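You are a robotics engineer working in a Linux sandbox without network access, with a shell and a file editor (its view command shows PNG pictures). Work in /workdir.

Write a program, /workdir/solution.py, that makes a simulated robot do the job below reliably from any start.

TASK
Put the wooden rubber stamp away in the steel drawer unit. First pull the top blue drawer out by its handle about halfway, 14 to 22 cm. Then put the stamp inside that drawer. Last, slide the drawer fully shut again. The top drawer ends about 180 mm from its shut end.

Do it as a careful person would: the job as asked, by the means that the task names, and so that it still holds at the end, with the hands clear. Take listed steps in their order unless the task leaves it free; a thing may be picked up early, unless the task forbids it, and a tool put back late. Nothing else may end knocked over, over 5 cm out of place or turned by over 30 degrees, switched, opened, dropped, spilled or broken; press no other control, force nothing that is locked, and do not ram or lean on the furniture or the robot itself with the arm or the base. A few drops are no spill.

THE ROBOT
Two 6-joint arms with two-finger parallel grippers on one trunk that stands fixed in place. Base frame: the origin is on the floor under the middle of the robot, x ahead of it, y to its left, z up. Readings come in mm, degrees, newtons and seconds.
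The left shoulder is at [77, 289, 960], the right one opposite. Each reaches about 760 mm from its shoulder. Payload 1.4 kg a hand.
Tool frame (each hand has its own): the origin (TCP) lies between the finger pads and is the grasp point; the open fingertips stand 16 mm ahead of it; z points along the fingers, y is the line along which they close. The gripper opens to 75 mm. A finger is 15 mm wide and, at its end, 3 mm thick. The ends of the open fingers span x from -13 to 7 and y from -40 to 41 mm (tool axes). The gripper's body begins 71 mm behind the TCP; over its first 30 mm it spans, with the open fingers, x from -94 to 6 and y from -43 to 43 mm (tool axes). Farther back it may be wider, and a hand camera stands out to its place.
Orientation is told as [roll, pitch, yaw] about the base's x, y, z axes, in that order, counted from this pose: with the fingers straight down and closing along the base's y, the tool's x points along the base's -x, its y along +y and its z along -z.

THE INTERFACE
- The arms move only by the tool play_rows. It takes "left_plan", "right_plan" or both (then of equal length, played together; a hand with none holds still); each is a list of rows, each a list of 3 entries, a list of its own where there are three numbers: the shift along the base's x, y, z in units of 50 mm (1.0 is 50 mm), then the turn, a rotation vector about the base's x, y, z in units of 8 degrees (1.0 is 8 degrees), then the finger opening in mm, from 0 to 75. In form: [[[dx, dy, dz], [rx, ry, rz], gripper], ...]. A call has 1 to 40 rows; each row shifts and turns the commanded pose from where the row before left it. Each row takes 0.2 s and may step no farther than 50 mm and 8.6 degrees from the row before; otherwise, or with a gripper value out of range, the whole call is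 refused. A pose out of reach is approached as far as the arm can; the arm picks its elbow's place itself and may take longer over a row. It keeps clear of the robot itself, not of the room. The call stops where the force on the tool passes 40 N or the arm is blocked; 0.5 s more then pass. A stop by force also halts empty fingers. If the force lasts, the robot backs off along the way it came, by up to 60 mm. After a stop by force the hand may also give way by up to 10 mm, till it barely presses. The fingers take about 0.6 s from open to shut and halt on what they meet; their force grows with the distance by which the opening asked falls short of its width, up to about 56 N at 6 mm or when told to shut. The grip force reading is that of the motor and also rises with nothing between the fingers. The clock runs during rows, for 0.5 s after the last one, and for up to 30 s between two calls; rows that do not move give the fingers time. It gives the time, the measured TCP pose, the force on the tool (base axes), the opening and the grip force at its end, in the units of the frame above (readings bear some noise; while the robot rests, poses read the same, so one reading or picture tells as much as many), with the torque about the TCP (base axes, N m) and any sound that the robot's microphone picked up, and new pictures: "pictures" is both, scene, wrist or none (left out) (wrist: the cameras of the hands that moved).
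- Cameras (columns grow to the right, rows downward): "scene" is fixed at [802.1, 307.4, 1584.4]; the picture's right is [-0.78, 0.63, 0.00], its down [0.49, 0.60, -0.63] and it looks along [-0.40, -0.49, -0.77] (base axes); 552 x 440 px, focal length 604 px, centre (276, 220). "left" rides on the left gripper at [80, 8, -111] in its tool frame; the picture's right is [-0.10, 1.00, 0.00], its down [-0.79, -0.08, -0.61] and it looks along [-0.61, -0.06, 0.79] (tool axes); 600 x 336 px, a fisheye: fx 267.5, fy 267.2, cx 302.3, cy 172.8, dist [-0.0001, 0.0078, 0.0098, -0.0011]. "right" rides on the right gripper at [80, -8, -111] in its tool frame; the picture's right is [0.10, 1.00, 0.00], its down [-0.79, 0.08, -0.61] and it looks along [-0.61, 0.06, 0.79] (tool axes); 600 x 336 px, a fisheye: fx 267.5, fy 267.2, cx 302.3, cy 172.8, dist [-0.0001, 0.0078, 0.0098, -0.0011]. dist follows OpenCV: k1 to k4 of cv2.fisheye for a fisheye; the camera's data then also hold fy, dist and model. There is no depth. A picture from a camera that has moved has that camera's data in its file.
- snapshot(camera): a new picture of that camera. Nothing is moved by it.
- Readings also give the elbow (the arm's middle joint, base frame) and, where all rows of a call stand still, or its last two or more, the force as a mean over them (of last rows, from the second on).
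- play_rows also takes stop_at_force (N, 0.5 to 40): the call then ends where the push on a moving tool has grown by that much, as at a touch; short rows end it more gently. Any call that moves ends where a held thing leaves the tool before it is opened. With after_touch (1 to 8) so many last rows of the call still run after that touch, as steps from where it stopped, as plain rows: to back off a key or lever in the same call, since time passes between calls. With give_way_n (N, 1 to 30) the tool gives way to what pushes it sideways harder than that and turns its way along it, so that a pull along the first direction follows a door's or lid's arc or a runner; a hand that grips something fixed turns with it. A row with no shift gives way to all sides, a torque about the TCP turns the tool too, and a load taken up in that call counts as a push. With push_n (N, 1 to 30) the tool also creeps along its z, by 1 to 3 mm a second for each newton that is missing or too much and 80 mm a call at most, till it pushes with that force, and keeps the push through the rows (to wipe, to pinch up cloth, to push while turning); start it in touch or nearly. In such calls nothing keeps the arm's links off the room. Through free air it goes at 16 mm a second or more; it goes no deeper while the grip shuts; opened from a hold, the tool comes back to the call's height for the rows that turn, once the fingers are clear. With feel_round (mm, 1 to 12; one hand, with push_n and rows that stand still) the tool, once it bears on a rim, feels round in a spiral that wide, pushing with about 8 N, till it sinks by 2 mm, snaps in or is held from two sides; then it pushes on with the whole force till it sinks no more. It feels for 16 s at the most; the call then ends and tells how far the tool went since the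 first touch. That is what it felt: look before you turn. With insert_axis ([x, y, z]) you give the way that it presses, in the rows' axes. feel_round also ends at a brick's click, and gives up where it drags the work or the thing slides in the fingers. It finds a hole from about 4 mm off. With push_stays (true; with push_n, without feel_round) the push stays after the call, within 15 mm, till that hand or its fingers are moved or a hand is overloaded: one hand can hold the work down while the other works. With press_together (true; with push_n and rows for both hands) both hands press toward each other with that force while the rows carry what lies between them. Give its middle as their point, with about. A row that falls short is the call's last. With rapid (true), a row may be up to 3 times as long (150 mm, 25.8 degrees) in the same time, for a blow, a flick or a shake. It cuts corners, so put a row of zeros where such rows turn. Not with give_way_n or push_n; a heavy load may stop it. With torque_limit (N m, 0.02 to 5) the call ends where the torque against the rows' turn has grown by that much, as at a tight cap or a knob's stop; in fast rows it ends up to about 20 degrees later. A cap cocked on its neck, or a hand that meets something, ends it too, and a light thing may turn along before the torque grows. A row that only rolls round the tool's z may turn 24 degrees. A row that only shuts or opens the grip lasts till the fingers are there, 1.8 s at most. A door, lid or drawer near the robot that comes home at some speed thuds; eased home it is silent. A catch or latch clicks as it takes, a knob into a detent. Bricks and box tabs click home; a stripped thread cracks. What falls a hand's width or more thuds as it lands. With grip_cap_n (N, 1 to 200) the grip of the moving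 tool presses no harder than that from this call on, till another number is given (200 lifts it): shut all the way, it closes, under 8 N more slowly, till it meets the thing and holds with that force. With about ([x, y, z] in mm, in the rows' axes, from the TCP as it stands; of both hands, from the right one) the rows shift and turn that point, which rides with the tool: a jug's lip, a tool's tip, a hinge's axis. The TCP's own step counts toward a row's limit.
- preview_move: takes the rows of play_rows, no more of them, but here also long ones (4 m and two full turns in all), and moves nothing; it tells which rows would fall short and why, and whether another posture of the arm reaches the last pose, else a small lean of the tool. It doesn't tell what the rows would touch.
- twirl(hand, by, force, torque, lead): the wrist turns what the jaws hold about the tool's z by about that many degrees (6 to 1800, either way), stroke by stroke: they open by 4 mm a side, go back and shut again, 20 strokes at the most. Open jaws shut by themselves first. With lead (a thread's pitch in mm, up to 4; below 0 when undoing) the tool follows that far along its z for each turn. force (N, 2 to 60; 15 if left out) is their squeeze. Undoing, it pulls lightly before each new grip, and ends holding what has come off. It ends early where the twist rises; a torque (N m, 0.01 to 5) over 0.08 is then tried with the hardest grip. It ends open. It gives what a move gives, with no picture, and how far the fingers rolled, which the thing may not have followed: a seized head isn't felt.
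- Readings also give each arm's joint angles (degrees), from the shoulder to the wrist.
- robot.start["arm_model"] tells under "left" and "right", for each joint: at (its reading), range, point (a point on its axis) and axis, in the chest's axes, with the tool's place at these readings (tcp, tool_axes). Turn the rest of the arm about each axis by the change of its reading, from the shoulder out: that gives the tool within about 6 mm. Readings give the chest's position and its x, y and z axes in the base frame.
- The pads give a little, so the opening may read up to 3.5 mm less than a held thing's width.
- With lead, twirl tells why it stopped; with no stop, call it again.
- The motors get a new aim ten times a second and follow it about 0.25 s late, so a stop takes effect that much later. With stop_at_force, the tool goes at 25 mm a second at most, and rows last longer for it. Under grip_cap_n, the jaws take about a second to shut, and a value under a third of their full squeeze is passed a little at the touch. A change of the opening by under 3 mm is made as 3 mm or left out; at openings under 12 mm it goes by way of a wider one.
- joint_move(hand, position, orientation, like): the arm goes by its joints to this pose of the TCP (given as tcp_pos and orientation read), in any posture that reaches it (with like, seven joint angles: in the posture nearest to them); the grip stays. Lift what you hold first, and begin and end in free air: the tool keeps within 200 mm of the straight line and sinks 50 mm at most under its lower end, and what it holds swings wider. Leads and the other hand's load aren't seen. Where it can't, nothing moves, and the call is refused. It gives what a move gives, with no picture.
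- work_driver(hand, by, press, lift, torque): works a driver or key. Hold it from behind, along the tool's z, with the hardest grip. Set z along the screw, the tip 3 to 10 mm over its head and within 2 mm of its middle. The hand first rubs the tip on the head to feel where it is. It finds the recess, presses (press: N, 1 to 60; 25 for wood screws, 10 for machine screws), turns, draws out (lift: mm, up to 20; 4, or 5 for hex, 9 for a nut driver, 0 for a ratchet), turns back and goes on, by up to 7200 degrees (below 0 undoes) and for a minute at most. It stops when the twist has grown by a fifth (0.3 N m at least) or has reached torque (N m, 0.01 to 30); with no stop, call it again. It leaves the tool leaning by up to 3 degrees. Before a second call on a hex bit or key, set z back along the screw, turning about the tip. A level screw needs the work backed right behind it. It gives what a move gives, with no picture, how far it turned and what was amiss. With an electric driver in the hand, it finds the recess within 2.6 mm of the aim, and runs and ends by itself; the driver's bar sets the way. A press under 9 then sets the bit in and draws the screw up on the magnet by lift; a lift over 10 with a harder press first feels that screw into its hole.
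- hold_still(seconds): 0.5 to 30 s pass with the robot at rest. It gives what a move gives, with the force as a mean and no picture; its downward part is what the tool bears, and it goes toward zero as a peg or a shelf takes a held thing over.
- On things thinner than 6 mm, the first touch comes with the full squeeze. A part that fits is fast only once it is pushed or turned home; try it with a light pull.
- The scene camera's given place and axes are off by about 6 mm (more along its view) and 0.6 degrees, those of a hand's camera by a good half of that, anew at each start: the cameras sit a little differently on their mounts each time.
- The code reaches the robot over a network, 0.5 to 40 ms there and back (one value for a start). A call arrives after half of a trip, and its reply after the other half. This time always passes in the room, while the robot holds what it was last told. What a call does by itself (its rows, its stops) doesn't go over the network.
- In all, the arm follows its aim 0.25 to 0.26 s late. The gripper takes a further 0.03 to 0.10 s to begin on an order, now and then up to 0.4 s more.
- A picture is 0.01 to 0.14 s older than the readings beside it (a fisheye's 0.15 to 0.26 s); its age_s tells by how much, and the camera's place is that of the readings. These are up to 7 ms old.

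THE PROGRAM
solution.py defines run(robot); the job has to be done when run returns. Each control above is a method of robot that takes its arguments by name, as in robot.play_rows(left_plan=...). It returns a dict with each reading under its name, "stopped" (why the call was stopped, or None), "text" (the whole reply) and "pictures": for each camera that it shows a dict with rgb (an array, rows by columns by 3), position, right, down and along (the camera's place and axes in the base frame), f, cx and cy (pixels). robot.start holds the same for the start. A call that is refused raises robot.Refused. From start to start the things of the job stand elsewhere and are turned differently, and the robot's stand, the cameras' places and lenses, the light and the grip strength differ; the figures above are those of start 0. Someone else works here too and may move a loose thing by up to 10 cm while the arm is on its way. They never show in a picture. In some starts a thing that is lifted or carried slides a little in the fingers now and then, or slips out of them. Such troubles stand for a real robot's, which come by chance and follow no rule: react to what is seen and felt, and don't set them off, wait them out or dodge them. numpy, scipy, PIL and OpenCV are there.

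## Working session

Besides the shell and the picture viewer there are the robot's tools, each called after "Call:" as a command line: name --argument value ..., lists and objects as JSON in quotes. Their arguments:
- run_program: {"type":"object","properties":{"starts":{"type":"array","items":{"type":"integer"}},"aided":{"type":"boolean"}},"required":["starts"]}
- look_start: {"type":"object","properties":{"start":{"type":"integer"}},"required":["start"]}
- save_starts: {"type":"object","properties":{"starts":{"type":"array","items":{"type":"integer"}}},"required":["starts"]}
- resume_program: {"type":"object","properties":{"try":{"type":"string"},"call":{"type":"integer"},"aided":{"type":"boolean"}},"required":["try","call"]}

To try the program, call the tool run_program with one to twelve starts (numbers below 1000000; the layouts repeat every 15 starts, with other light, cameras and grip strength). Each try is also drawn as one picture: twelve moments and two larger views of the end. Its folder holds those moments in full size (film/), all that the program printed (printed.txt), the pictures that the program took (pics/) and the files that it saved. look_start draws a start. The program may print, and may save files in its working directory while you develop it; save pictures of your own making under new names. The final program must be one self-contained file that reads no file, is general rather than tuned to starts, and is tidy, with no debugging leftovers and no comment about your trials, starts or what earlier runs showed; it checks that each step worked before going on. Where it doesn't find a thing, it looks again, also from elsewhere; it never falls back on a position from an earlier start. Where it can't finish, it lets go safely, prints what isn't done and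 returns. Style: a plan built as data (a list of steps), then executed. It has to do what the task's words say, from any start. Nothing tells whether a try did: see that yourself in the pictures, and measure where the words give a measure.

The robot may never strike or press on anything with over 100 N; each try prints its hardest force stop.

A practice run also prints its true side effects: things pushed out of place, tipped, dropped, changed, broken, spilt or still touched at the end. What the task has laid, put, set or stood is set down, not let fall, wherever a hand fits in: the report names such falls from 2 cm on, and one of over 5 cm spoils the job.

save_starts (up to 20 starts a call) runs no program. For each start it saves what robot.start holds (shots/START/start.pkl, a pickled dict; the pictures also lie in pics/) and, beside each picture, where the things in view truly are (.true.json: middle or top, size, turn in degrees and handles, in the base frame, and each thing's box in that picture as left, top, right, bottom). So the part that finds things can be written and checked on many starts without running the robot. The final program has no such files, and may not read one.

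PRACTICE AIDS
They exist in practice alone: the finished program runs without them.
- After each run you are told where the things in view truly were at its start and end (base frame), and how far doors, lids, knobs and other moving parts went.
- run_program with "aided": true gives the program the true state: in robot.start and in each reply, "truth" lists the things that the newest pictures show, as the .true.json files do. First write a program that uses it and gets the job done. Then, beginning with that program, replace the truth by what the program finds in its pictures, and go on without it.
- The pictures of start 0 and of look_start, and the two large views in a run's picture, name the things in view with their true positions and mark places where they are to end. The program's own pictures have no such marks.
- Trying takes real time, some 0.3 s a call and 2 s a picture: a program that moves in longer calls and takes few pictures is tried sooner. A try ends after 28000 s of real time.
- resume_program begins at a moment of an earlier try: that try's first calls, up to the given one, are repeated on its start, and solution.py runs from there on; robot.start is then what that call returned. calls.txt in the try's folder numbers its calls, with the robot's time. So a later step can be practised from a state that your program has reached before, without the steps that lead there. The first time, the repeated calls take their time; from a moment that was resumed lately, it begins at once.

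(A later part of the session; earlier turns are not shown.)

```bash
cd /workdir && cat src/g_arm.py src/h_hand.py src/i_cell.py
```

```text
# ---------------------------------------------------------------- the arms

class Arm:
    """Closed-form kinematics. Angles: heading, shoulder, elbow, wrist pitch, wrist yaw, roll."""

    def __init__(self, start, hand):
        model = start["arm_model"][hand]
        chest = Pose(start["chest position"], np.array(start["chest axes"]).T)
        base, shoulder, _, elbow, wrist, on_yaw, on_roll = chest(model["point"])
        tool = chest @ Pose(model["tcp"], np.array(model["tool_axes"]).T)
        yaw_axis = chest.R @ model["axis"][5]
        centre = on_roll + tool.R[:, 2] * ((on_yaw - on_roll) @ tool.R[:, 2])
        centre = on_yaw + yaw_axis * ((centre - on_yaw) @ yaw_axis)
        self.base = np.array([base[0], base[1], shoulder[2]])
        self.lead = np.linalg.norm((shoulder - base)[:2])
        self.upper, self.fore, self.neck = (np.linalg.norm(link) for link in
                                            (elbow - shoulder, wrist - elbow, centre - wrist))
        self.crank = np.radians(model["at"][3]) - np.arccos(unit(elbow - shoulder) @ unit(wrist - elbow))
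        self.centre = tool.inverse()(centre)
        limits = np.radians(model["range"])[[0, 1, 3, 4, 5, 6]]
        limits[0] = np.radians((-140, 140))
        limits[2, 0] = self.crank
        limits[4] -= limits[4].mean()
        self.limits = limits

    def solve(self, places, axes):
        """Joint angles for tool poses, and the degrees left to the nearest joint limit (below 0: no reach)."""
        centre = places + axes @ self.centre - self.base
        heading = np.arctan2(centre[..., 1], centre[..., 0])
        ahead, aside = self._plane(heading)
        x, z = axes[..., 0], axes[..., 2]
        pitch = np.arctan2((z * ahead).sum(-1), z[..., 2]) % (2 * np.pi)
        out = (centre * ahead).sum(-1) - self.lead - self.neck * np.sin(pitch)
        up = centre[..., 2] - self.neck * np.cos(pitch)
        cosine = (out ** 2 + up ** 2 - self.upper ** 2 - self.fore ** 2) / (2 * self.upper * self.fore)
        bend = np.arccos(np.clip(cosine, -1, 1))
        shoulder = np.arctan2(out, up) - np.arctan2(self.fore * np.sin(bend), self.upper + self.fore * np.cos(bend))
        elbow = bend + self.crank
        crest = self._along(ahead, pitch - np.pi / 2)
        angles = np.stack([heading, shoulder, elbow, pitch - shoulder - elbow,
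                           np.arcsin(np.clip((z * aside).sum(-1), -1, 1)),
                           np.arctan2(-(x * np.cross(z, crest)).sum(-1), -(x * crest).sum(-1))], -1)
        return angles, np.where(cosine < 1, self.slack(angles), -90 * cosine)

    def slack(self, angles):
        room = np.degrees(np.minimum(angles - self.limits[:, 0], self.limits[:, 1] - angles))
        return (room * (1, 1, 0.5, 1, 1, 1)).min(-1)

    @staticmethod
    def _plane(heading):
        ahead = np.stack([np.cos(heading), np.sin(heading), 0 * heading], -1)
        return ahead, np.cross(EZ, ahead)

    @staticmethod
    def _along(ahead, angle):
        return np.sin(angle)[..., None] * ahead + np.cos(angle)[..., None] * EZ

    def forward(self, angles):
        """The tool's places and axes, and the arm's links as spheres (centres, radii)."""
        heading, shoulder, elbow, wrist, yaw, roll = np.moveaxis(angles, -1, 0)
        ahead, aside = self._plane(heading)
        at_shoulder = self.base + self.lead * ahead
        at_elbow = at_shoulder + self.upper * self._along(ahead, shoulder)
        at_wrist = at_elbow + self.fore * self._along(ahead, shoulder + elbow - self.crank)
        pitch = shoulder + elbow + wrist
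        neck, crest = self._along(ahead, pitch), self._along(ahead, pitch - np.pi / 2)
        centre = at_wrist + self.neck * neck
        z = np.cos(yaw)[..., None] * neck + np.sin(yaw)[..., None] * aside
        x = -np.cos(roll)[..., None] * crest - np.sin(roll)[..., None] * np.cross(z, crest)
        axes = np.stack([x, np.cross(z, x), z], -1)
        forearm = at_elbow + 60 * self._along(ahead, shoulder + elbow - np.pi / 2)
        links = [(at_shoulder + share * (at_elbow - at_shoulder), 28) for share in (0.45, 0.7)]
        links += [(forearm + share * (at_wrist - forearm), 28) for share in (0.2, 0.4, 0.6, 0.8)]
        links += [(at_elbow, 42), (forearm, 40), (at_wrist, 40)]
        links += [(centre + crest * out, 31) for out in (45, 62, 78)]
        links += [(centre + z * down, 30) for down in (-22, 0, 25, 50, 68)]
        return (centre - axes @ self.centre, axes,
                np.stack([link[0] for link in links], -2), np.array([link[1] for link in links], float))


def gripper_spheres(width, held=None):
    """The gripper, its camera and a held stamp as spheres in the tool frame (centres, radii)."""
    parts = [(90, 0, -116, 19), (60, 0, -116, 7), (30, 0, -116, 7)]
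    for side in (1, -1):
        parts += [(x, side * (width / 2 + 18), -62, 8) for x in (3, -28, -56, -84)]
        parts += [(-30, side * (width / 2 + 8), -35, 7), (-3, side * (width / 2 + 2), 0, 7)]
        parts += [(x, side * 36, z, 7) for x in (0, -44, -87) for z in (-78, -94)]
    if held is not None:
        parts += [(*held((x, 0, -48)), 15) for x in (-19, 0, 19)]
    parts = np.array(parts, float)
    return parts[:, :3], parts[:, 3]


def eased(rows):
    """Shares of a way, one for each row, that begin and end gently; `rows` is its length at full speed."""
    ramp = [speed for speed in (0.35, 0.7) if rows > 2 * speed + 0.5]
    speeds = np.array(ramp + [1.0] * max(int(np.ceil(rows - 2 * sum(ramp))), 0 if ramp else 1) + ramp[::-1])
    return np.cumsum(speeds) / speeds.sum()


def stand_distance(points):
    """How far points are from the robot's own platform, column and mast."""
    return np.min([box_distance(points, *part) for part in (
        box((-110, 150), (-430, 430), (785, 850)), box((-70, 70), (-70, 70), (0, 800)),
        box((-90, 0), (-40, 40), (850, 1600)))], 0)


class Hand:
    """One arm: its commanded pose, how far its readings are off, and its moves."""

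    def __init__(self, cell, name):
        self.cell, self.name = cell, name
        self.arm = Arm(cell.reading, name)
        self.command = self.read()
        self.width = float(np.clip(cell.reading[name + "_width"], 0, OPEN))
        self.shift, self.twist = np.zeros(3), np.eye(3)
        self.seen_at = None
        self.held = None
        self.parked = False

    def read(self):
        return tool_pose(self.cell.reading, self.name)

    def gap(self):
        return self.cell.reading[self.name + "_width"]

    def pose(self):
        """Where the tool really is, in the unit's frame."""
        read = self.read()
        return self.cell.unit.inverse() @ Pose(read.p + self.shift, self.twist @ read.R)

    def as_read(self, places, axes):
        """What the readings would be with the tool at these poses of the unit's frame."""
        return self.cell.unit(places) - self.shift, self.twist.T @ self.cell.unit.R @ axes

    def aim(self, pose):
        return Pose(*self.as_read(pose.p, pose.R))

    def learn(self, view, camera):
        """Takes the readings' error from the camera's pose in the unit's frame."""
        real = self.cell.unit @ camera @ view.mount.inverse()
        self.shift, self.twist, self.seen_at = real.p - view.tool.p, real.R @ view.tool.R.T, view.tool

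    def angles(self):
        return self.arm.solve(self.command.p, self.command.R)[0]

    def spheres(self, angles, width):
        """The tool's places, and the links and gripper as spheres, as the readings would have them."""
        places, axes, links, link_radii = self.arm.forward(angles)
        parts, part_radii = gripper_spheres(width, self.held)
        gripper = np.einsum("...ij,kj->...ki", axes, parts)
        return places[..., None, :], links, gripper, np.r_[link_radii, part_radii]

    def margins(self, angles, width, boxes, room=15.0, other=True):
        """For sets of joint angles, the tightest clearance as a share of a comfortable one."""
        places, links, gripper, radii = self.spheres(angles, width)
        read = np.concatenate([links, places + gripper], -2).astype(np.float32)
        real = np.concatenate([links, places + gripper @ self.twist.T], -2) + self.shift
        real = self.cell.unit.inverse()(real).astype(np.float32)
        shares = [self.arm.slack(angles) / 10, ((stand_distance(read) - radii).min(-1) - SELF_GAP) / 12]
        shares += [(box_distance(real, *part) - radii).min(-1) / room for part in boxes]
        if other:
            partner = self.cell.partner(self)
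            place, links, gripper, partner_radii = partner.spheres(partner.angles(), partner.width)
            gaps = cdist(read.reshape(-1, 3), np.vstack([links, place + gripper])) - partner_radii
            shares.append(((gaps.min(-1).reshape(read.shape[:-1]) - radii).min(-1) - SELF_GAP) / 20)
        return np.min(shares, 0)

    def pose_margins(self, places, axes, width, boxes, room=15.0):
        """The same for tool poses in the unit's frame, with the other arm taken as out of the way."""
        places, axes = self.as_read(places, axes)
        angles, slack = self.arm.solve(places, axes)
        margins = np.minimum(slack / 10, 0)
        margins[slack > 0] = self.margins(angles[slack > 0], width, boxes, room, other=False)
        return margins

    def play(self, poses, width=None, rest=0, **options):
        """Plays commanded poses as rows; gives why the call was stopped, or None."""
        self.width = self.width if width is None else float(width)
        self.parked = False
        rows, before = [], self.command
        for pose in list(poses) + [(list(poses) or [before])[-1]] * rest:
            rows.append([((pose.p - before.p) / 50).tolist(),
                         (np.degrees(turn_between(before.R, pose.R)) / 8).tolist(), self.width])
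            before = pose
        for first in range(0, len(rows), 40):
            self.cell.reading = self.cell.robot.play_rows(**{self.name + "_plan": rows[first:first + 40]}, **options)
            if self.cell.reading["stopped"]:
                self.command = self.read()
                return self.cell.reading["stopped"]
        self.command = before
        return None

    def line(self, goal, step, **options):
        """A straight move of the commanded pose, at most `step` mm a row, eased at both ends."""
        distance, degrees = self.command.apart(goal)
        return self.play([self.command.toward(goal, share) for share in eased(max(distance / step, degrees / 6))],
                         **options)

    def move(self, pose, step=15, **options):
        """A straight move through free air to a pose of the unit's frame."""
        self.check(self.line(self.aim(pose), step, **options))

    def trace(self, poses, step):
        """A move along poses of the unit's frame, the first of which is where the hand is."""
        way = [self.command] + [self.aim(pose) for pose in poses[1:]]
        run = np.cumsum([0] + [max(np.divide(a.apart(b), (step, 6))) + 1e-6 for a, b in zip(way, way[1:])])
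        marks = np.interp(eased(run[-1]) * run[-1], run, np.arange(len(way)))
        legs = np.minimum(marks.astype(int), len(way) - 2)
        return self.play([way[leg].toward(way[leg + 1], mark - leg) for leg, mark in zip(legs, marks)])

    def check(self, stopped):
        """After a move through free air: fails if the hand was stopped or is far from its command."""
        distance, degrees = self.read().apart(self.command)
        if stopped or distance > 22 or degrees > 6:
            self.command = self.read()
            raise Failure(f"the {self.name} hand didn't get there ({stopped or 'it fell short'})")

    def settle(self, pose, tolerance):
        """Leads the soft joints on until the readings put the tool at a pose of the unit's frame."""
        goal = self.aim(pose)
        for _ in range(4):
            read = self.read()
            distance, degrees = read.apart(goal)
            if distance < tolerance and degrees < 2:
                return
            lead = self.command.p - read.p - 0.2 * (goal.p - read.p) * (distance < 12)
            lead *= min(1, 11 / (np.linalg.norm(lead) + 1e-9))
            self.check(self.line(Pose(goal.p + lead, goal.R), 14))

    def grip(self, width, **options):
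        self.play([], width, rest=2, **options)

    def relax(self):
        """Takes the command back to where the tool is, so that the arm bears no load."""
        self.line(self.read(), 10)

    def route(self, goal, boxes, width):
        """The corners, in joint space, of a short and clear way to the joint angles `goal`."""
        start, random = self.angles(), np.random.default_rng(0)
        ends = self.margins(np.array([start, goal]), width, boxes, TRANSIT_ROOM) - 0.05
        best = start + np.array([[0], [0.2], [0.8], [1]]) * (goal - start)
        shares = np.linspace(0, 1, 14)[:, None]
        for scatter in (0, 5, 12, 25, 40, 15, 8, 4, 2):
            noise = np.radians(scatter) * random.normal(size=(130 if scatter else 1, 4, 6))
            noise[:, 2] = random.choice((0, 0.7), (len(noise), 1)) * noise[:, 1] + 0.7 * noise[:, 2]
            noise[0] = noise[:, 0] = noise[:, 3] = 0
            corners = best + noise * random.choice((0, 1, 1), noise.shape)
            legs = np.diff(corners, axis=1)
            ways = (corners[:, :3, None] + shares * legs[:, :, None]).reshape(len(corners), -1, 6)
            needed = np.minimum(ends[0] + 3 * np.linalg.norm(ways - start, axis=-1),
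                                ends[1] + 3 * np.linalg.norm(ways - goal, axis=-1))
            lack = np.maximum(np.minimum(needed, 1) - self.margins(ways, width, boxes, TRANSIT_ROOM), 0)
            index = (lack.max(1) + lack.mean(1) + 0.12 * np.linalg.norm(legs, axis=-1).sum(1)).argmin()
            best = corners[index]
            if not scatter and not lack.any():
                break
        if lack[index].max() > 0.5:
            raise Failure(f"no clear way for the {self.name} hand")
        return best

    def travel(self, goal, width):
        """Goes round everything to a pose given as the readings would have it; slowly where room is short."""
        angles, slack = self.arm.solve(goal.p, goal.R)
        if slack < 0:
            raise Failure(f"the {self.name} hand can't reach its goal")
        boxes, narrow = self.cell.obstacles(), min(width, self.width)
        corners = self.route(angles, boxes, narrow)
        dense = np.vstack([np.linspace(a, b, 30, endpoint=False) for a, b in zip(corners, corners[1:])] + [angles])
        places, axes = self.arm.forward(dense)[:2]
        turns = Rotation.from_matrix(axes[1:] @ axes[:-1].transpose(0, 2, 1)).magnitude()
        rows = np.max([np.linalg.norm(np.diff(places, axis=0), axis=1) / 32, np.degrees(turns) / 7,
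                       np.degrees(np.abs(np.diff(dense, axis=0))).max(1) / 8], 0)
        care = np.clip(3 - 1.4 * self.margins(dense[1:], narrow, boxes, TRANSIT_ROOM), 1, 2.5)
        run = np.r_[0, np.cumsum(rows * care + 1e-6)]
        way = np.stack([np.interp(eased(run[-1]) * run[-1], run, joint) for joint in dense.T], -1)
        self.check(self.play([Pose(*pose) for pose in zip(*self.arm.forward(way)[:2])], narrow))
        if width > narrow + 3:
            self.grip(width)

    def park(self):
        """Goes up and out to its own side."""
        if not self.parked:
            options = np.radians([(np.sign(self.arm.base[1]) * heading, shoulder, elbow, 70, 0, 0) for heading in
                                  (30, 45, 15, 60) for shoulder, elbow in ((0, 95), (-15, 95), (-20, 85))])
            margins = self.margins(options, self.width, self.cell.obstacles(), 40.0)
            self.travel(Pose(*self.arm.forward(options[np.minimum(margins, 1).argmax()])[:2]), self.width)
            self.parked = True


# ---------------------------------------------------------------- what is known of the workplace

class Cell:
    """The robot, its hands and all that has been seen so far."""

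    def __init__(self, robot):
        self.robot, self.reading = robot, robot.start
        self.unit = None
        self.opening = 0.0
        self.scene_camera = None
        self.stamp = None
        self.clutter, self.floor = Clutter(), DrawerFloor()
        self.hands = [Hand(self, name) for name in HANDS]
        self.lenses = {name: View(robot.start, name) for name in HANDS}
        self.worker = None

    def partner(self, hand):
        return self.hands[1 - self.hands.index(hand)]

    def employ(self, hand):
        """Clears the way for one hand."""
        self.partner(hand).park()
        self.worker = hand

    def view(self, camera):
        return View({**self.reading, "pictures": self.robot.snapshot(camera=camera)["pictures"]}, camera)

    def furniture(self, opening):
        """The unit with its open drawer, and the room beside it, where other furniture may stand."""
        beside = [box((SLAB_BACK, -80), sides, (0, 800)) for sides in ((-900, -330), (330, 900))]
        return unit_boxes(opening) + beside + (well_walls(opening) + [well_floor(opening)] if opening > 30 else [])

    def obstacles(self, stamp=True):
        handle = box((FRONT_U + self.opening, BAR_RADIUS + self.opening), (-87, 87), (BAR_Z - 6, BAR_Z + 6))
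        boxes = self.furniture(self.opening) + self.clutter.boxes() + [handle]
        if stamp and self.stamp is not None and not self.stamp.in_drawer:
            corners = self.stamp.pose(STAMP_POINTS)
            boxes.append((corners.min(0), corners.max(0)))
        return boxes

    def look(self, hand, slide=0.0):
        """Takes a picture with a hand and corrects its pose by the unit's edges.

        Gives the view, the camera's pose in the unit's frame, and whether the edges were found.
        With `slide`, the drawer may be about that far from where it is believed, and is measured.
        """
        hand.play([], rest=1)
        view = self.view(hand.name)
        near = hand.seen_at is not None and np.all(np.less(hand.seen_at.apart(view.tool), (130, 25)))
        guess = hand.pose() @ view.mount
        camera, opening, count, share = UnitFit(view).solve(
            guess, self.opening, *((4, 1.5) if near else (8, 3)), slide, tries=3 if near else 6)
        found = count * share > 18 and share > 0.4
        if found:
            hand.learn(view, camera)
            self.clutter.add(view, camera)
            self.opening = opening if slide else self.opening
        return view, camera if found else guess, found

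    def look_for_stamp(self):
        """Looks with the fixed camera; gives the sighting, or None."""
        view = self.view("scene")
        sighting = find_stamp(view, self.scene_camera, self.opening)
        return sighting if sighting and sighting.share_seen > 0.8 and sighting.overlap > 0.68 else None
```

```bash
cd /workdir && cat src/j_plan.py
```

```text
# ---------------------------------------------------------------- choosing hands and poses

def grid(*values):
    """Every combination of the values, as one array for each."""
    return [column.ravel().astype(float) for column in np.meshgrid(*values, indexing="ij")]


def turns_about(axis, degrees):
    return turn(np.radians(degrees)[..., None] * axis)


def handle_axes(flip, lean, sway):
    """Fingers from above that close across the bar: leaning out from the front and swaying along the bar."""
    return turns_about(EY, lean) @ turns_about(EZ, -90 * flip) @ TOOL_DOWN @ turns_about(EY, sway)


def at_bar(axes, flip, along, opening, out=0.0, back=0.0):
    """The tool's places with the bar between the pads, or `out` mm behind them, or `back` mm ahead of them."""
    bar = np.stack(np.broadcast_arrays(opening, along, BAR_Z), -1)
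    return bar + (flip * out)[..., None] * axes[..., 1] + (3 - back) * axes[..., 2]


HandleGrip = collections.namedtuple("HandleGrip", "hand flip lean sway along reach")


def grip_pose(grip, opening, out=0.0, back=0.0, lean=None):
    flip, lean, sway = np.array([grip.flip, grip.lean if lean is None else lean, grip.sway])
    axes = handle_axes(flip, lean, sway)
    return Pose(at_bar(axes, flip, grip.along, opening, out, back), axes)


def plan_pull(cell):
    """The hand and grip for the handle, and how far out that grip can pull."""
    flip, lean, sway, along = grid((1, -1), range(6, 49, 3), range(-30, 31, 10), (-35, 0, 35))
    axes, things = handle_axes(flip, lean, sway), cell.clutter.boxes()
    cost = 0.004 * np.abs(lean - 27) + 0.003 * np.abs(sway) + 0.001 * np.abs(along)
    choices = []
    for hand in cell.hands:
        def margins(opening, back, width, room=15.0):
            return hand.pose_margins(at_bar(axes, flip, along, opening, back=back), axes, width,
                                     cell.furniture(opening) + things, room)

        least = np.min([margins(cell.opening, back, AROUND_BAR) for back in (0, 35, 70)], 0)
        for reach in np.append(np.arange(PULL - 90, PULL, 15), PULL):
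            least = np.min([least, margins(reach + 15, 0, 12), margins(reach, 50, AROUND_BAR)], 0)
            worth = np.minimum(least, 1.4) - cost - (reach < PULL) * (0.45 + 0.002 * (PULL - reach))
            best = worth.argmax()
            choices.append((worth[best], least[best],
                            HandleGrip(hand, flip[best], lean[best], sway[best], along[best], reach)))
    _, margin, grip = max(choices, key=lambda choice: choice[0])
    if margin < 0.1:
        raise Failure("neither hand reaches the handle")
    return grip


def plan_hook(cell, grip):
    """Near the robot's stand: how to go on, more upright, with one finger behind the bar. None if no further."""
    flip, lean, sway = grid([grip.flip], np.arange(-2, grip.lean + 1, 1.0), grip.sway + np.array((-10, 0, 10, 20)))
    axes = handle_axes(flip, lean, sway)
    for reach in np.arange(PULL, cell.opening + 4, -4):
        places = at_bar(axes, flip, grip.along, reach, out=HOOKED)
        margins = np.minimum(grip.hand.pose_margins(places, axes, AROUND_BAR, cell.furniture(reach), 12.0),
                             grip.hand.pose_margins(places + 3 * EX, axes, AROUND_BAR, []))
        best = (np.minimum(margins, 1.2) - 0.004 * np.abs(sway - grip.sway)).argmax()
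        if margins[best] > 0.3:
            return grip._replace(lean=lean[best], sway=sway[best], reach=reach)
    return None


def push_lean(first_lean, travelled):
    """A hand that has to begin upright leans out as the drawer makes room."""
    return first_lean + np.maximum(22 - first_lean, 0) * np.clip(travelled / 110, 0, 1)


def plan_push(cell):
    """The hand and pose that push on the handle with shut fingers."""
    flip, lean, sway, along = grid((1, -1), range(-8, 33, 2), range(-30, 31, 10), (-35, 0, 35))
    cost = 0.008 * np.abs(lean - 22) + 0.004 * np.abs(sway) + 0.001 * np.abs(along)
    things, choices = cell.clutter.boxes(), []
    stations = [(cell.opening, PUSHING + 8, back) for back in (0, 30, 60)]
    stations += [(opening, PUSHING, 0) for opening in np.linspace(cell.opening, 0, 5)] + [(0, PUSHING + 25, 60)]
    for hand in cell.hands:
        least = np.inf
        for opening, out, back in stations:
            axes = handle_axes(flip, push_lean(lean, cell.opening - opening), sway)
            least = np.minimum(least, hand.pose_margins(at_bar(axes, flip, along, opening, out, back), axes, SHUT,
                                                        cell.furniture(opening) + things))
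        worth = np.minimum(least, 1.3) - cost + 0.15 * (hand is cell.worker)
        best = worth.argmax()
        choices.append((worth[best], least[best], HandleGrip(hand, flip[best], lean[best], sway[best], along[best], 0)))
    _, margin, grip = max(choices, key=lambda choice: choice[0])
    if margin < -0.3:
        raise Failure("neither hand reaches the open drawer's handle")
    return grip


def plan_set_down(cell, hand, held, level, yaws=np.arange(0, 360, 15)):
    """The best tool pose, and its worth, for setting the stamp down in the drawer.

    `held` is the stamp's pose in the tool frame, and `level` are tool axes with which it would rest.
    """
    far, near = SLAB_FRONT + 45, WELL_FRONT + cell.opening - 42
    yaw, u, v = grid(yaws, np.linspace(far, max(near, far), 5), np.arange(-135, 136, 15))
    axes = turns_about(EZ, yaw) @ level
    corners = (Pose(axes=level) @ held)(STAMP_POINTS)
    middle = np.append((corners.min(0) + corners.max(0))[:2] / 2, corners[:, 2].min())
    spots = np.stack([u, v, 0 * u + FLOOR_Z], -1)
    places = spots - turns_about(EZ, yaw) @ middle
    boxes = unit_boxes(cell.opening) + well_walls(cell.opening) + cell.clutter.boxes()
    bounds = 12 * cell.floor.crowding(spots - cell.opening * EX) + 0.001 * np.abs(u - (far + near) / 2)
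    walls = np.min([u - SLAB_FRONT, WELL_FRONT + cell.opening - u, WELL_HALF - np.abs(v)], 0)
    least = np.minimum((walls - np.linalg.norm((corners - middle)[:, :2], axis=1).max()) / 10, 1.4)
    for rise in (0, 50, 110, 170, TOP_Z + CARRY_ABOVE - FLOOR_Z):
        alive = least > -0.2
        least[alive] = np.minimum(least[alive], hand.pose_margins(places[alive] + rise * EZ, axes[alive], OFF_KNOB, boxes))
    roll = hand.arm.solve(*hand.as_read(places, axes))[0][:, 5]
    worth = least - np.minimum(bounds, 0.7) - 0.05 * np.abs(roll) - (least < 0.3)
    best = worth.argmax()
    return Pose(places[best], axes[best]), worth[best], least[best]


def plan_carry(cell, hand, goal):
    """Tool poses on a clear way to `goal` that keeps the stamp level, and over the unit or its drawer."""
    start, shares = hand.pose(), np.linspace(0, 1, 30)[:, None]
    swing = goal.R @ start.R.T
    yaw = np.arctan2(swing[1, 0] - swing[0, 1], swing[0, 0] + swing[1, 1])
    tilts = turn(shares * turn_between(turn(yaw * EZ) @ start.R, goal.R))
    boxes = unit_boxes(cell.opening) + cell.clutter.boxes(cautious=True)
    ways = []
    for way_round, bend, rise, lateness in itertools.product((0, 1), (0, -1, 1), (0, 150), (1, 2.5, 0.5)):
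        bulge = (goal.p - start.p) * (bend, -bend, 0) / 2 + rise * EZ
        places = start.p + shares * (goal.p - start.p) + 2 * shares * (1 - shares) * bulge
        axes = tilts @ turn(shares ** lateness * (yaw - way_round * np.sign(yaw) * 2 * np.pi) * EZ) @ start.R
        margin = hand.pose_margins(places, axes, hand.gap(), boxes)[2:-2].min()
        overhang = np.max((np.abs(places[:, 1]) - WELL_HALF + 40) * (places[:, 0] > SLAB_FRONT - 30), initial=0)
        cost = 0.1 * way_round + 0.05 * abs(bend) + 0.003 * rise + 0.02 * (lateness != 1) + 0.01 * overhang
        ways.append((min(margin, 1.2) - cost, margin, places, axes))
    _, margin, places, axes = max(ways, key=lambda way: way[0])
    if margin < -0.2:
        raise Failure("no clear way from the stamp to the drawer")
    return [Pose(*pose) for pose in zip(places, axes)]


def pick_pose(sighting, axes):
    """The tool's pose for taking the stamp by its knob; at a lying stamp the fingertips stay off the surface."""
    place = sighting.pose.p - axes @ KNOB_IN_TOOL
    if sighting.rest != "standing":
        place = sighting.pose.p - axes @ (KNOB_IN_TOOL[0], 0, 3)
    return Pose(place, axes)


def pick_way(sighting, pose):
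    """The poses from which the hand looks at the stamp and goes down to it."""
    if not sighting.in_drawer:
        return [pose.shifted(-back * pose.R[:, 2]) for back in (HOVER, 36, 0)]
    return [pose.shifted(rise * EZ) for rise in (TOP_Z + 50 - pose.p[2], 120, HOVER, 0)]


def pick_width(sighting):
    return OFF_KNOB if sighting.in_drawer else ROUND_KNOB


def plan_pick(cell, sighting):
    """The hand and tool axes that can take the stamp and set it down in the drawer."""
    standing = sighting.rest == "standing"
    shank = sighting.pose.R[:, 2]
    yaws = np.arange(0, 360, 15.0) if standing else \
        np.degrees(np.arctan2(shank[1], shank[0])) + np.array([0, 180, -20, 160, 20, 200])
    boxes = unit_boxes(cell.opening)[1:3] + well_walls(cell.opening) + cell.clutter.boxes(cautious=True)
    options = []
    for hand, sway, lean in itertools.product(cell.hands, range(-40, 41, 10), (0, -8, 8, -16, 16)):
        axes = turns_about(EZ, yaws) @ TOOL_DOWN @ turn_deg(EY, sway) @ turn_deg(EX, lean)
        ways = [pick_way(sighting, pick_pose(sighting, one)) for one in axes]
        places = np.array([[pose.p for pose in way + [way[-1].shifted(CARRY_ABOVE * EZ)]] for way in ways])
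        least = hand.pose_margins(places, np.repeat(axes[:, None], places.shape[1], 1), pick_width(sighting),
                                  boxes, 15.0 if standing else 11.0).min(1)
        roll = hand.arm.solve(*hand.as_read(places[:, -1], axes))[0][:, 5]
        cost = 0.006 * abs(sway) + 0.012 * abs(lean) + 0.06 * np.abs(roll) + 0.1 * (hand is not cell.worker)
        worth = np.minimum(least, 1.5) - cost
        for best in np.argsort(-worth)[:1 if standing else 2]:
            options.append((worth[best], least[best], hand, axes[best]))
    chosen = (-np.inf, None, None)
    for worth, least, hand, axes in sorted(options, key=lambda option: -option[0])[:30]:
        if least < 0.15 or min(worth, 1.2) + 0.2 * worth <= chosen[0]:
            continue
        held = pick_pose(sighting, axes).inverse() @ sighting.pose
        _, place_worth, place_margin = plan_set_down(cell, hand, held, axes, np.arange(0, 360, 30))
        total = min(worth, place_worth) + 0.2 * worth
        if place_margin > 0.15 and total > chosen[0]:
            chosen = (total, hand, axes)
    if chosen[1] is None:
        raise Failure("neither hand can take the stamp to the drawer")
    return chosen[1:]


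def plan_view(cell, targets, avoid=()):
    """The hand and the pose above the unit whose camera sees the points `targets` best."""
    middle = np.mean(targets, 0)
    yaw, tilt, back, height = grid(np.arange(0, 360, 20), (0, -15), (0, 50, 100, 150), (840, 880, 930))
    axes = turns_about(EZ, yaw) @ TOOL_DOWN @ turns_about(EY, tilt)
    places = middle * (1, 1, 0) + back[:, None] * axes[:, :, 0] * (1, 1, 0) + height[:, None] * EZ
    choices = []
    for hand in cell.hands:
        view = cell.lenses[hand.name]
        cameras = places + axes @ view.mount.p
        pixels = view.project((targets - cameras[:, None]) @ (axes @ view.mount.R))
        shown = view.shows(pixels)
        for part in unit_boxes(cell.opening)[1:3]:
            shown &= ray_box(cameras[:, None], targets - cameras[:, None], *part)[0] > 1
        margins = hand.pose_margins(places, axes, hand.width, cell.obstacles(), TRANSIT_ROOM)
        effort = np.linalg.norm(hand.arm.solve(*hand.as_read(places, axes))[0] - hand.angles(), axis=1)
        worth = shown.mean(1) + 0.2 * (hand is cell.worker) - 0.08 * effort - 0.0005 * height - 3 * np.maximum(1 - margins, 0)
        for earlier in avoid:
            worth -= np.linalg.norm(cameras - earlier, axis=1) < 90
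        best = worth.argmax()
        choices.append((worth[best], margins[best], hand, Pose(places[best], axes[best])))
    _, margin, hand, pose = max(choices, key=lambda choice: choice[0])
    if margin < 0.5:
        raise Failure("no place to look from")
    return hand, pose
```

```bash
cd /workdir && cat src/k_job.py; cat src/z_dev.py z_dev.py 2>/dev/null
```

```text
# ---------------------------------------------------------------- looking

def survey(cell):
    """Finds the unit and what stands on it; where it isn't seen, the hands look from other places."""
    for yaw, tilt in ((None, None), (0, 20), (35, 15), (-35, 15)):
        if yaw is not None:
            for hand in cell.hands:
                hand.line(Pose((*hand.command.p[:2], 1070), hand.command.R), 25)
                axes = turn_deg(EZ, yaw) @ turn_deg(EY, -tilt) @ TOOL_DOWN
                hand.line(Pose((330, 0.75 * hand.arm.base[1], 1070), axes), 25, rest=1)
        views = [cell.view(camera) for camera in ("scene",) + HANDS]
        found = find_unit(views)
        if found:
            break
    else:
        raise Failure("the drawer unit isn't seen")
    cell.unit, sightings = found
    cameras = {view.name: camera for view, camera, _ in sightings}
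    cell.scene_camera = cameras.get("scene", cell.unit.inverse() @ views[0].camera)
    cell.clutter.add(views[0], cell.scene_camera)
    for hand, view in zip(cell.hands, views[1:]):
        if hand.name in cameras:
            hand.learn(view, cameras[hand.name])
            cell.clutter.add(view, cameras[hand.name])
    cell.stamp = find_stamp(views[0], cell.scene_camera, cell.opening)


def drawer_floor(cell):
    """Points on the part of the drawer's floor that is out."""
    us = np.linspace(SLAB_FRONT + 30, max(WELL_FRONT + cell.opening - 20, SLAB_FRONT + 40), 3)
    return plane_grid(us, np.linspace(-165, 165, 7)).reshape(-1, 3) + FLOOR_Z * EZ


def unit_top(back):
    """Points on the unit's top, from its front edge to `back`."""
    return plane_grid(np.linspace(back, SLAB_FRONT, 4), np.linspace(-200, 200, 5)).reshape(-1, 3) + TOP_Z * EZ


def look_over(cell, targets, avoid=(), slide=0.0):
    """Takes a hand to where it sees the points `targets`, and looks."""
    hand, pose = plan_view(cell, targets, avoid)
    cell.employ(hand)
    hand.travel(hand.aim(pose), hand.width)
    return cell.look(hand, slide)


def locate_stamp(cell, in_drawer=False):
    """Finds the stamp with the fixed camera, or else with a hand from one place after another."""
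    cell.stamp, places = cell.look_for_stamp(), []
    regions = [unit_top(-330), drawer_floor(cell), unit_top(-450), drawer_floor(cell), unit_top(-250)]
    for targets in [drawer_floor(cell)] * in_drawer + regions:
        if cell.stamp:
            return
        view, camera, _ = look_over(cell, targets, places)
        places.append(camera.p)
        cell.stamp = find_stamp(view, camera, cell.opening)
    if not cell.stamp:
        raise Failure("the stamp isn't seen on the unit or in its drawer")


# ---------------------------------------------------------------- the drawer

def approach_handle(cell, grip, width, out=0.0):
    """Brings the fingers down to the handle in stages, with a look before each."""
    hand = grip.hand
    cell.employ(hand)
    high = grip_pose(grip, cell.opening, out, back=125)
    roomy = hand.pose_margins(high.p[None], high.R[None], width, cell.obstacles(), 20.0)[0] > 0.8
    hand.travel(hand.aim(grip_pose(grip, cell.opening, out, back=125 if roomy else 70)), width)
    seen = False
    for back in (70, 35)[not roomy:] + (0,):
        seen |= cell.look(hand, slide=3.0 * (cell.opening > 0))[2]
        if back == 0 and not seen:
            raise Failure("the handle isn't seen")
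        hand.settle(grip_pose(grip, cell.opening, out, back), 2.5 if back == 0 else 5.0)


def draw_drawer(cell, hand, target, offset):
    """Leads the hand along the runners; the handle is `offset` mm behind the TCP while the arm bears no load."""
    outward = cell.unit.R[:, 0]
    for _ in range(4):
        missing = target - cell.opening
        if abs(missing) < 4:
            break
        before = cell.opening
        stopped = hand.line(hand.command.shifted(missing * outward), 14)
        cell.opening = max(0.0, hand.pose().p[0] - offset - STRETCH * np.sign(missing))
        if stopped or (abs(missing) > 35 and abs(cell.opening - before) < 5):
            raise Failure(f"the drawer doesn't move ({stopped or 'the hand stays behind'})")
    hand.relax()


def open_drawer(cell):
    grip = plan_pull(cell)
    hand = grip.hand
    approach_handle(cell, grip, AROUND_BAR)
    hand.grip(SHUT)
    if abs(hand.gap() - 2 * BAR_RADIUS) > 4:
        raise Failure("the fingers missed the handle")
    offset = hand.pose().p[0] - cell.opening
    draw_drawer(cell, hand, grip.reach, offset)
    if abs(hand.gap() - 2 * BAR_RADIUS) > 4:
        raise Failure("the handle slipped from the fingers")
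    hand.grip(AROUND_BAR)
    hook = plan_hook(cell, grip) if grip.reach < PULL else None
    if hook:
        cell.look(hand, slide=4.0)
        hand.move(grip_pose(hook, cell.opening, out=HOOKED), 5)
        draw_drawer(cell, hand, hook.reach, HOOKED)
        hand.line(hand.command.shifted(-5 * cell.unit.R[:, 0]), 5)
    back_off(cell, hand)


def drawer_is_half_out(cell):
    """Measures the opening from above, and notes what lies in the drawer."""
    places = []
    for _ in range(3):
        view, camera, found = look_over(cell, drawer_floor(cell), places, slide=10.0 + 30.0 * len(places))
        places.append(camera.p)
        if found:
            cell.floor.add(view, camera, cell.opening)
            return PULL_RANGE[0] < cell.opening < PULL_RANGE[1]
    return False


def shut_drawer(cell):
    """Pushes on the handle with shut fingers, and eases the drawer home till the hand stalls."""
    push, first = plan_push(cell), cell.opening
    hand, inward = push.hand, -cell.unit.R[:, 0]
    approach_handle(cell, push, SHUT, out=PUSHING + 8)
    way = [grip_pose(push, opening, PUSHING, lean=push_lean(push.lean, first - opening))
           for opening in np.linspace(first + 8, min(first, 10), 12)]
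    stopped = hand.trace(way, 13)
    for _ in range(9):
        before = hand.pose().p[0]
        cell.opening = float(np.clip(before - PUSHED_AT, 0, first))
        near = cell.opening < 22
        stopped = stopped or hand.line(hand.command.shifted(inward * (8 if near else cell.opening - 14)), 0.7 if near else 6)
        if stopped or (before - hand.pose().p[0] < 2.5 and hand.read().apart(hand.command)[0] > 15):
            break
    hand.line(hand.read().shifted(-14 * inward), 8)
    back_off(cell, hand)


def drawer_is_shut(cell):
    front = np.array([(0, v, z) for v in (-150, 0, 150) for z in (BAR_Z, TOP_Z)], float)
    found, places = cell.look(cell.worker, slide=8.0)[2], []
    while not found and len(places) < 2:
        _, camera, found = look_over(cell, front + 20 * EX, places, slide=30.0)
        places.append(camera.p)
    return found and cell.opening < 5


# ---------------------------------------------------------------- the stamp

def reach_stamp(cell):
    """Brings a hand round the knob, with a look before each stage; None if the stamp is no longer there."""
    hand, axes = plan_pick(cell, cell.stamp)
    cell.employ(hand)
    stages = pick_way(cell.stamp, pick_pose(cell.stamp, axes))
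    hand.travel(hand.aim(stages[0]), pick_width(cell.stamp))
    for stage in range(1, len(stages)):
        view, camera, _ = cell.look(hand)
        expected, cell.stamp = cell.stamp, find_stamp(view, camera, cell.opening)
        if not cell.stamp or cell.stamp.rest != expected.rest or cell.stamp.pose.apart(expected.pose)[0] > 18:
            return None
        hand.settle(pick_way(cell.stamp, pick_pose(cell.stamp, axes))[stage], 4.0)
    view, camera, _ = cell.look(hand)
    pose, overlap = follow_stamp(view, camera, cell.stamp.pose)
    if overlap < 0.6 or pose.apart(cell.stamp.pose)[0] > 14:
        cell.stamp = None
        return None
    cell.stamp = cell.stamp._replace(pose=pose)
    hand.settle(pick_pose(cell.stamp, axes), 2.5)
    return hand


def take_stamp(cell):
    """Grips the stamp by its knob; gives the hand that holds it."""
    cell.stamp = None
    for _ in range(5):
        if not cell.stamp:
            locate_stamp(cell)
        hand = reach_stamp(cell)
        if hand:
            hand.grip(SHUT)
            if holds_knob(hand):
                hand.held = hand.pose().inverse() @ cell.stamp.pose
                return hand
            cell.stamp = None
        back_off(cell, cell.worker)
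    raise Failure("the stamp couldn't be gripped")


def holds_knob(hand):
    return 2 * KNOB_RADIUS - 9 < hand.gap() < 2 * KNOB_RADIUS + 4


def watch_stamp(cell, hand):
    """Corrects the hand's pose, and notes how the stamp sits in the fingers now."""
    view, camera, _ = cell.look(hand)
    if hand.gap() < 8:
        raise Failure("the stamp slipped from the fingers")
    tool = hand.pose()
    sights = (tool @ hand.held)(STAMP_POINTS) - camera.p
    if all(ray_box(camera.p, sights, *wall)[0].min() > 1 for wall in well_walls(cell.opening)):
        pose, overlap = follow_stamp(view, camera, tool @ hand.held)
        if overlap > 0.65:
            hand.held = tool.inverse() @ pose


def lower_onto(hand, support_z):
    """Lowers the held stamp till it bears on a level surface, and takes the load off the arm."""
    def height():
        return (hand.pose() @ hand.held)(STAMP_POINTS)[:, 2].min() - support_z

    stopped = height() > 12 and hand.line(hand.command.shifted((8 - height()) * EZ), 10)
    first_lag = hand.read().p[2] - hand.command.p[2]
    for _ in range(7):
        if stopped or height() < -12 or (hand.read().p[2] - hand.command.p[2] > max(first_lag, 1) + 3 and height() < 10):
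            break
        stopped = hand.line(hand.command.shifted(-4 * EZ), 3)
    hand.relax()
    hand.held = None


def stow_stamp(cell):
    hand = take_stamp(cell)
    level = hand.pose().R
    lift = TOP_Z + CARRY_ABOVE - cell.stamp.pose(STAMP_POINTS)[:, 2].min()
    cell.stamp = None
    hand.settle(hand.pose().shifted((lift + 4) * EZ), 7.0)
    watch_stamp(cell, hand)
    goal, _, margin = plan_set_down(cell, hand, hand.held, level)
    if margin < 0:
        raise Failure("no room for the hand in the drawer")
    hand.check(hand.trace(plan_carry(cell, hand, goal.shifted((TOP_Z + CARRY_ABOVE + 4 - FLOOR_Z) * EZ)), 18))
    for rise in (150, 80, 25):
        watch_stamp(cell, hand)
        hand.settle(goal.shifted(rise * EZ), 5.0)
    lower_onto(hand, FLOOR_Z)
    back_off(cell, hand)


def stamp_is_in_drawer(cell):
    view, camera, _ = cell.look(cell.worker)
    cell.stamp = find_stamp(view, camera, cell.opening)
    if not cell.stamp:
        locate_stamp(cell, in_drawer=cell.worker.pose().p[0] > SLAB_FRONT)
    return cell.stamp.in_drawer


# ---------------------------------------------------------------- letting go

def back_off(cell, hand):
    """Opens the fingers and draws them clear of the handle or the stamp."""
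    pose = hand.pose()
    if pose.p[0] > cell.opening + FRONT_U:
        ahead = (np.array([cell.opening, pose.p[1], BAR_Z]) - pose.p) @ pose.R[:, 2]
        width, way, length = AROUND_BAR, -pose.R[:, 2], 50 - ahead
    elif pose.p[0] > SLAB_FRONT:
        width, way, length = OFF_KNOB, EZ, TOP_Z + 60 - pose.p[2]
    else:
        width, way, length = ROUND_KNOB, EZ, TOP_Z + 115 - pose.p[2]
    if length > 10:
        if hand.width < width and hand.gap() > 5:
            hand.grip(width)
        hand.line(hand.read().shifted(cell.unit.R @ way * length), 16)


def let_go(cell):
    """Sets a held stamp down on what is under it, and draws the hand clear."""
    hand = cell.worker
    if hand is None:
        return
    if hand.held is not None and hand.gap() > 8:
        middle = (hand.pose() @ hand.held)(STAMP_MIDDLE)
        if SLAB_FRONT - 40 < middle[0] < SLAB_FRONT + 40 and middle[2] > TOP_Z:
            hand.line(hand.command.shifted((SLAB_FRONT - 45 - middle[0]) * cell.unit.R[:, 0]), 12)
        lower_onto(hand, TOP_Z if hand.pose().p[0] < SLAB_FRONT else FLOOR_Z)
    hand.held = None
    hand.relax()
    back_off(cell, hand)


def clear_hands(cell):
    for hand in cell.hands:
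        hand.park()


# ---------------------------------------------------------------- the plan

Step = collections.namedtuple("Step", "goal act check tries")

PLAN = [
    Step("find the drawer unit", survey, lambda cell: cell.unit is not None, 1),
    Step("pull the top drawer half out", open_drawer, drawer_is_half_out, 4),
    Step("put the stamp in the drawer", stow_stamp, stamp_is_in_drawer, 6),
    Step("slide the drawer shut", shut_drawer, drawer_is_shut, 3),
    Step("take the hands clear", clear_hands, lambda cell: all(hand.parked for hand in cell.hands), 2),
]


def carry_out(cell, step):
    """Tries a step till its check passes; after a failure the hand lets go first."""
    for _ in range(step.tries):
        try:
            try:
                step.act(cell)
            except (Failure, cell.robot.Refused) as trouble:
                print(f"{step.goal}: {trouble}")
                let_go(cell)
            if step.check(cell):
                return True
        except (Failure, cell.robot.Refused) as trouble:
            print(f"{step.goal}: {trouble}")
    return False


def run(robot):
    cell = Cell(robot)
    for index, step in enumerate(PLAN):
        if not carry_out(cell, step):
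            print("Not done: " + "; ".join(left.goal for left in PLAN[index:]) + ".")
            return
    print("The stamp is in the top drawer, and the drawer is shut.")


# ======================= development instrumentation (not part of the final program)
import pickle as _pk, time as _tm, traceback as _tb, builtins as _bi
np.set_printoptions(precision=1, suppress=True, linewidth=170)
_LOG, _EV, _F = [], [], open("trace.txt", "w") if False else None
def _say(*a):
    global _F
    if _F is None: _F = open("trace.txt", "w")
    _bi.print(*a, file=_F, flush=True)
def print(*a):
    _bi.print(*a); _say("PRINT", *a)
class _Spy:
    def __init__(s, robot):
        s._r, s.start, s.Refused = robot, robot.start, robot.Refused
        _LOG.append(("start", {}, robot.start))
    def __getattr__(s, name):
        f = getattr(s._r, name)
        def call(**k):
            r = f(**k); _LOG.append((name, k, r)); return r
        return call
def _true(name):
    for _, _, r in _LOG[::-1][:2]:
        for t in r.get("truth", []):
            if t["name"] == name and "centre" in t: return t
def _trueunit():
    d = [t for t in _LOG[0][2].get("truth", []) if t["name"] == "top drawer" and "axis" in t]
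    if not d: return None
    d = d[0]; a = np.round(np.arctan2(d["axis"][1], d["axis"][0]) / (np.pi / 4)) * np.pi / 4
    return floor_pose(d["handles"][0][0], d["handles"][0][1], a)
def _wrap(owner, name, after):
    f = getattr(owner, name) if not isinstance(owner, dict) else owner[name]
    def g(*a, **k):
        t = _tm.process_time(); r = f(*a, **k); after(r, _tm.process_time() - t, *a, **k); return r
    if isinstance(owner, dict): owner[name] = g
    else: setattr(owner, name, g)
def _play(r, dt, h, poses, *a, **k):
    rd = h.read(); R = h.cell.reading
    U = h.cell.unit.R if h.cell.unit else np.eye(3)
    d = _true("top drawer")
    extra = [l for l in R["text"].split("\n") if l and not l.startswith(("left_", "right_", "chest", "clock")) and "joints allow" not in l]
    _say(len(_LOG) - 1, h.name[0], "t%.1f" % R["clock"], "at", h.pose().p if h.cell.unit else rd.p, "lag", (rd.p - h.command.p) @ U, "%.1fd" % rd.apart(h.command)[1],
         "F", np.array(R[h.name + "_force"]) @ U, "w", R[h.name + "_width"], "op", d and d.get("now"), r or "", extra or "")
_wrap(Hand, "play", _play)
def _solve(r, dt, fit, camera, opening, *a, **k):
    global _last; _last = r
_wrap(UnitFit, "solve", _solve)
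def _look(r, dt, c, h, slide=0.0):
    d = _true("top drawer")
    _EV.append(("look", len(_LOG) - 1, h.name, r[1].p, r[1].R, c.opening, r[2]))
    _say("  LOOK", len(_LOG) - 1, r[2], "n%.0f s%.2f" % _last[2:], "op %.1f" % c.opening, "true", d and d.get("now"), "shift", h.shift @ c.unit.R,
         "twist", np.degrees(Rotation.from_matrix(h.twist).as_rotvec()) @ c.unit.R, "%.1fs" % dt)
_wrap(Cell, "look", _look)
def _truestamp():
    t, U = _true("rubber stamp"), _trueunit()
    return t and U and U.inverse()(t["centre"])
def _mid(p):
    c = p(STAMP_POINTS); return (c.min(0) + c.max(0)) / 2
def _fs(r, dt, view, *a):
    _EV.append(("stamp", len(_LOG) - 1, view.name, r and (r.pose.p, r.pose.R)))
    _say("  STAMP", view.name, r and (_mid(r.pose), r.rest, r.in_drawer, round(float(r.overlap), 2), round(r.share_seen, 2)), "true", _truestamp(), "%.1fs" % dt)
_wrap(globals(), "find_stamp", _fs)
def _fo(r, dt, view, camera, guess):
    tool = camera @ view.mount.inverse(); held = tool.inverse() @ r[0]
    _EV.append(("stamp", len(_LOG) - 1, view.name, (r[0].p, r[0].R)))
    _say("  FOLLOW", _mid(r[0]), "ov %.2f" % r[1], "in tool", held.p, "tilt %.1f" % np.degrees(np.arccos(r[0].R[2, 2])), "true", _truestamp(), "%.1fs" % dt)
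_wrap(globals(), "follow_stamp", _fo)
def _short(r):
    if isinstance(r, Hand): return r.name
    if isinstance(r, Pose): return (r.p, "z", r.R[:, 2].round(2).tolist(), "x", r.R[:, 0].round(2).tolist())
    if isinstance(r, np.ndarray) and r.shape == (3, 3): return ("z", r[:, 2].round(2).tolist(), "x", r[:, 0].round(2).tolist())
    if isinstance(r, tuple): return [_short(x) for x in r]
    if isinstance(r, list): return len(r)
    return round(float(r), 2) if isinstance(r, (float, np.floating, np.integer)) else r
for _n in [n for n in list(globals()) if n.startswith("plan_")]:
    _wrap(globals(), _n, lambda r, dt, *a, _n=_n, **k: None if _n == "plan_set_down" and len(a) > 4 else _say("  " + _n, _short(r), "%.1fs" % dt))
_wrap(Hand, "route", lambda r, dt, *a, **k: _say("  route %.1fs" % dt))
def _fu(r, dt, *a):
    U = _trueunit()
    _say("  UNIT", r and (r[0].p, [(v.name, round(w, 2)) for v, _, w in r[1]]), "err", r and U and np.array(r[0].apart(U)), "%.1fs" % dt)
_wrap(globals(), "find_unit", _fu)
_run = run
def run(robot):
    try:
        _run(_Spy(robot))
    except Exception:
        print(_tb.format_exc()[-900:])
    _pk.dump((_LOG, _EV), open("log.pkl", "wb"))
```

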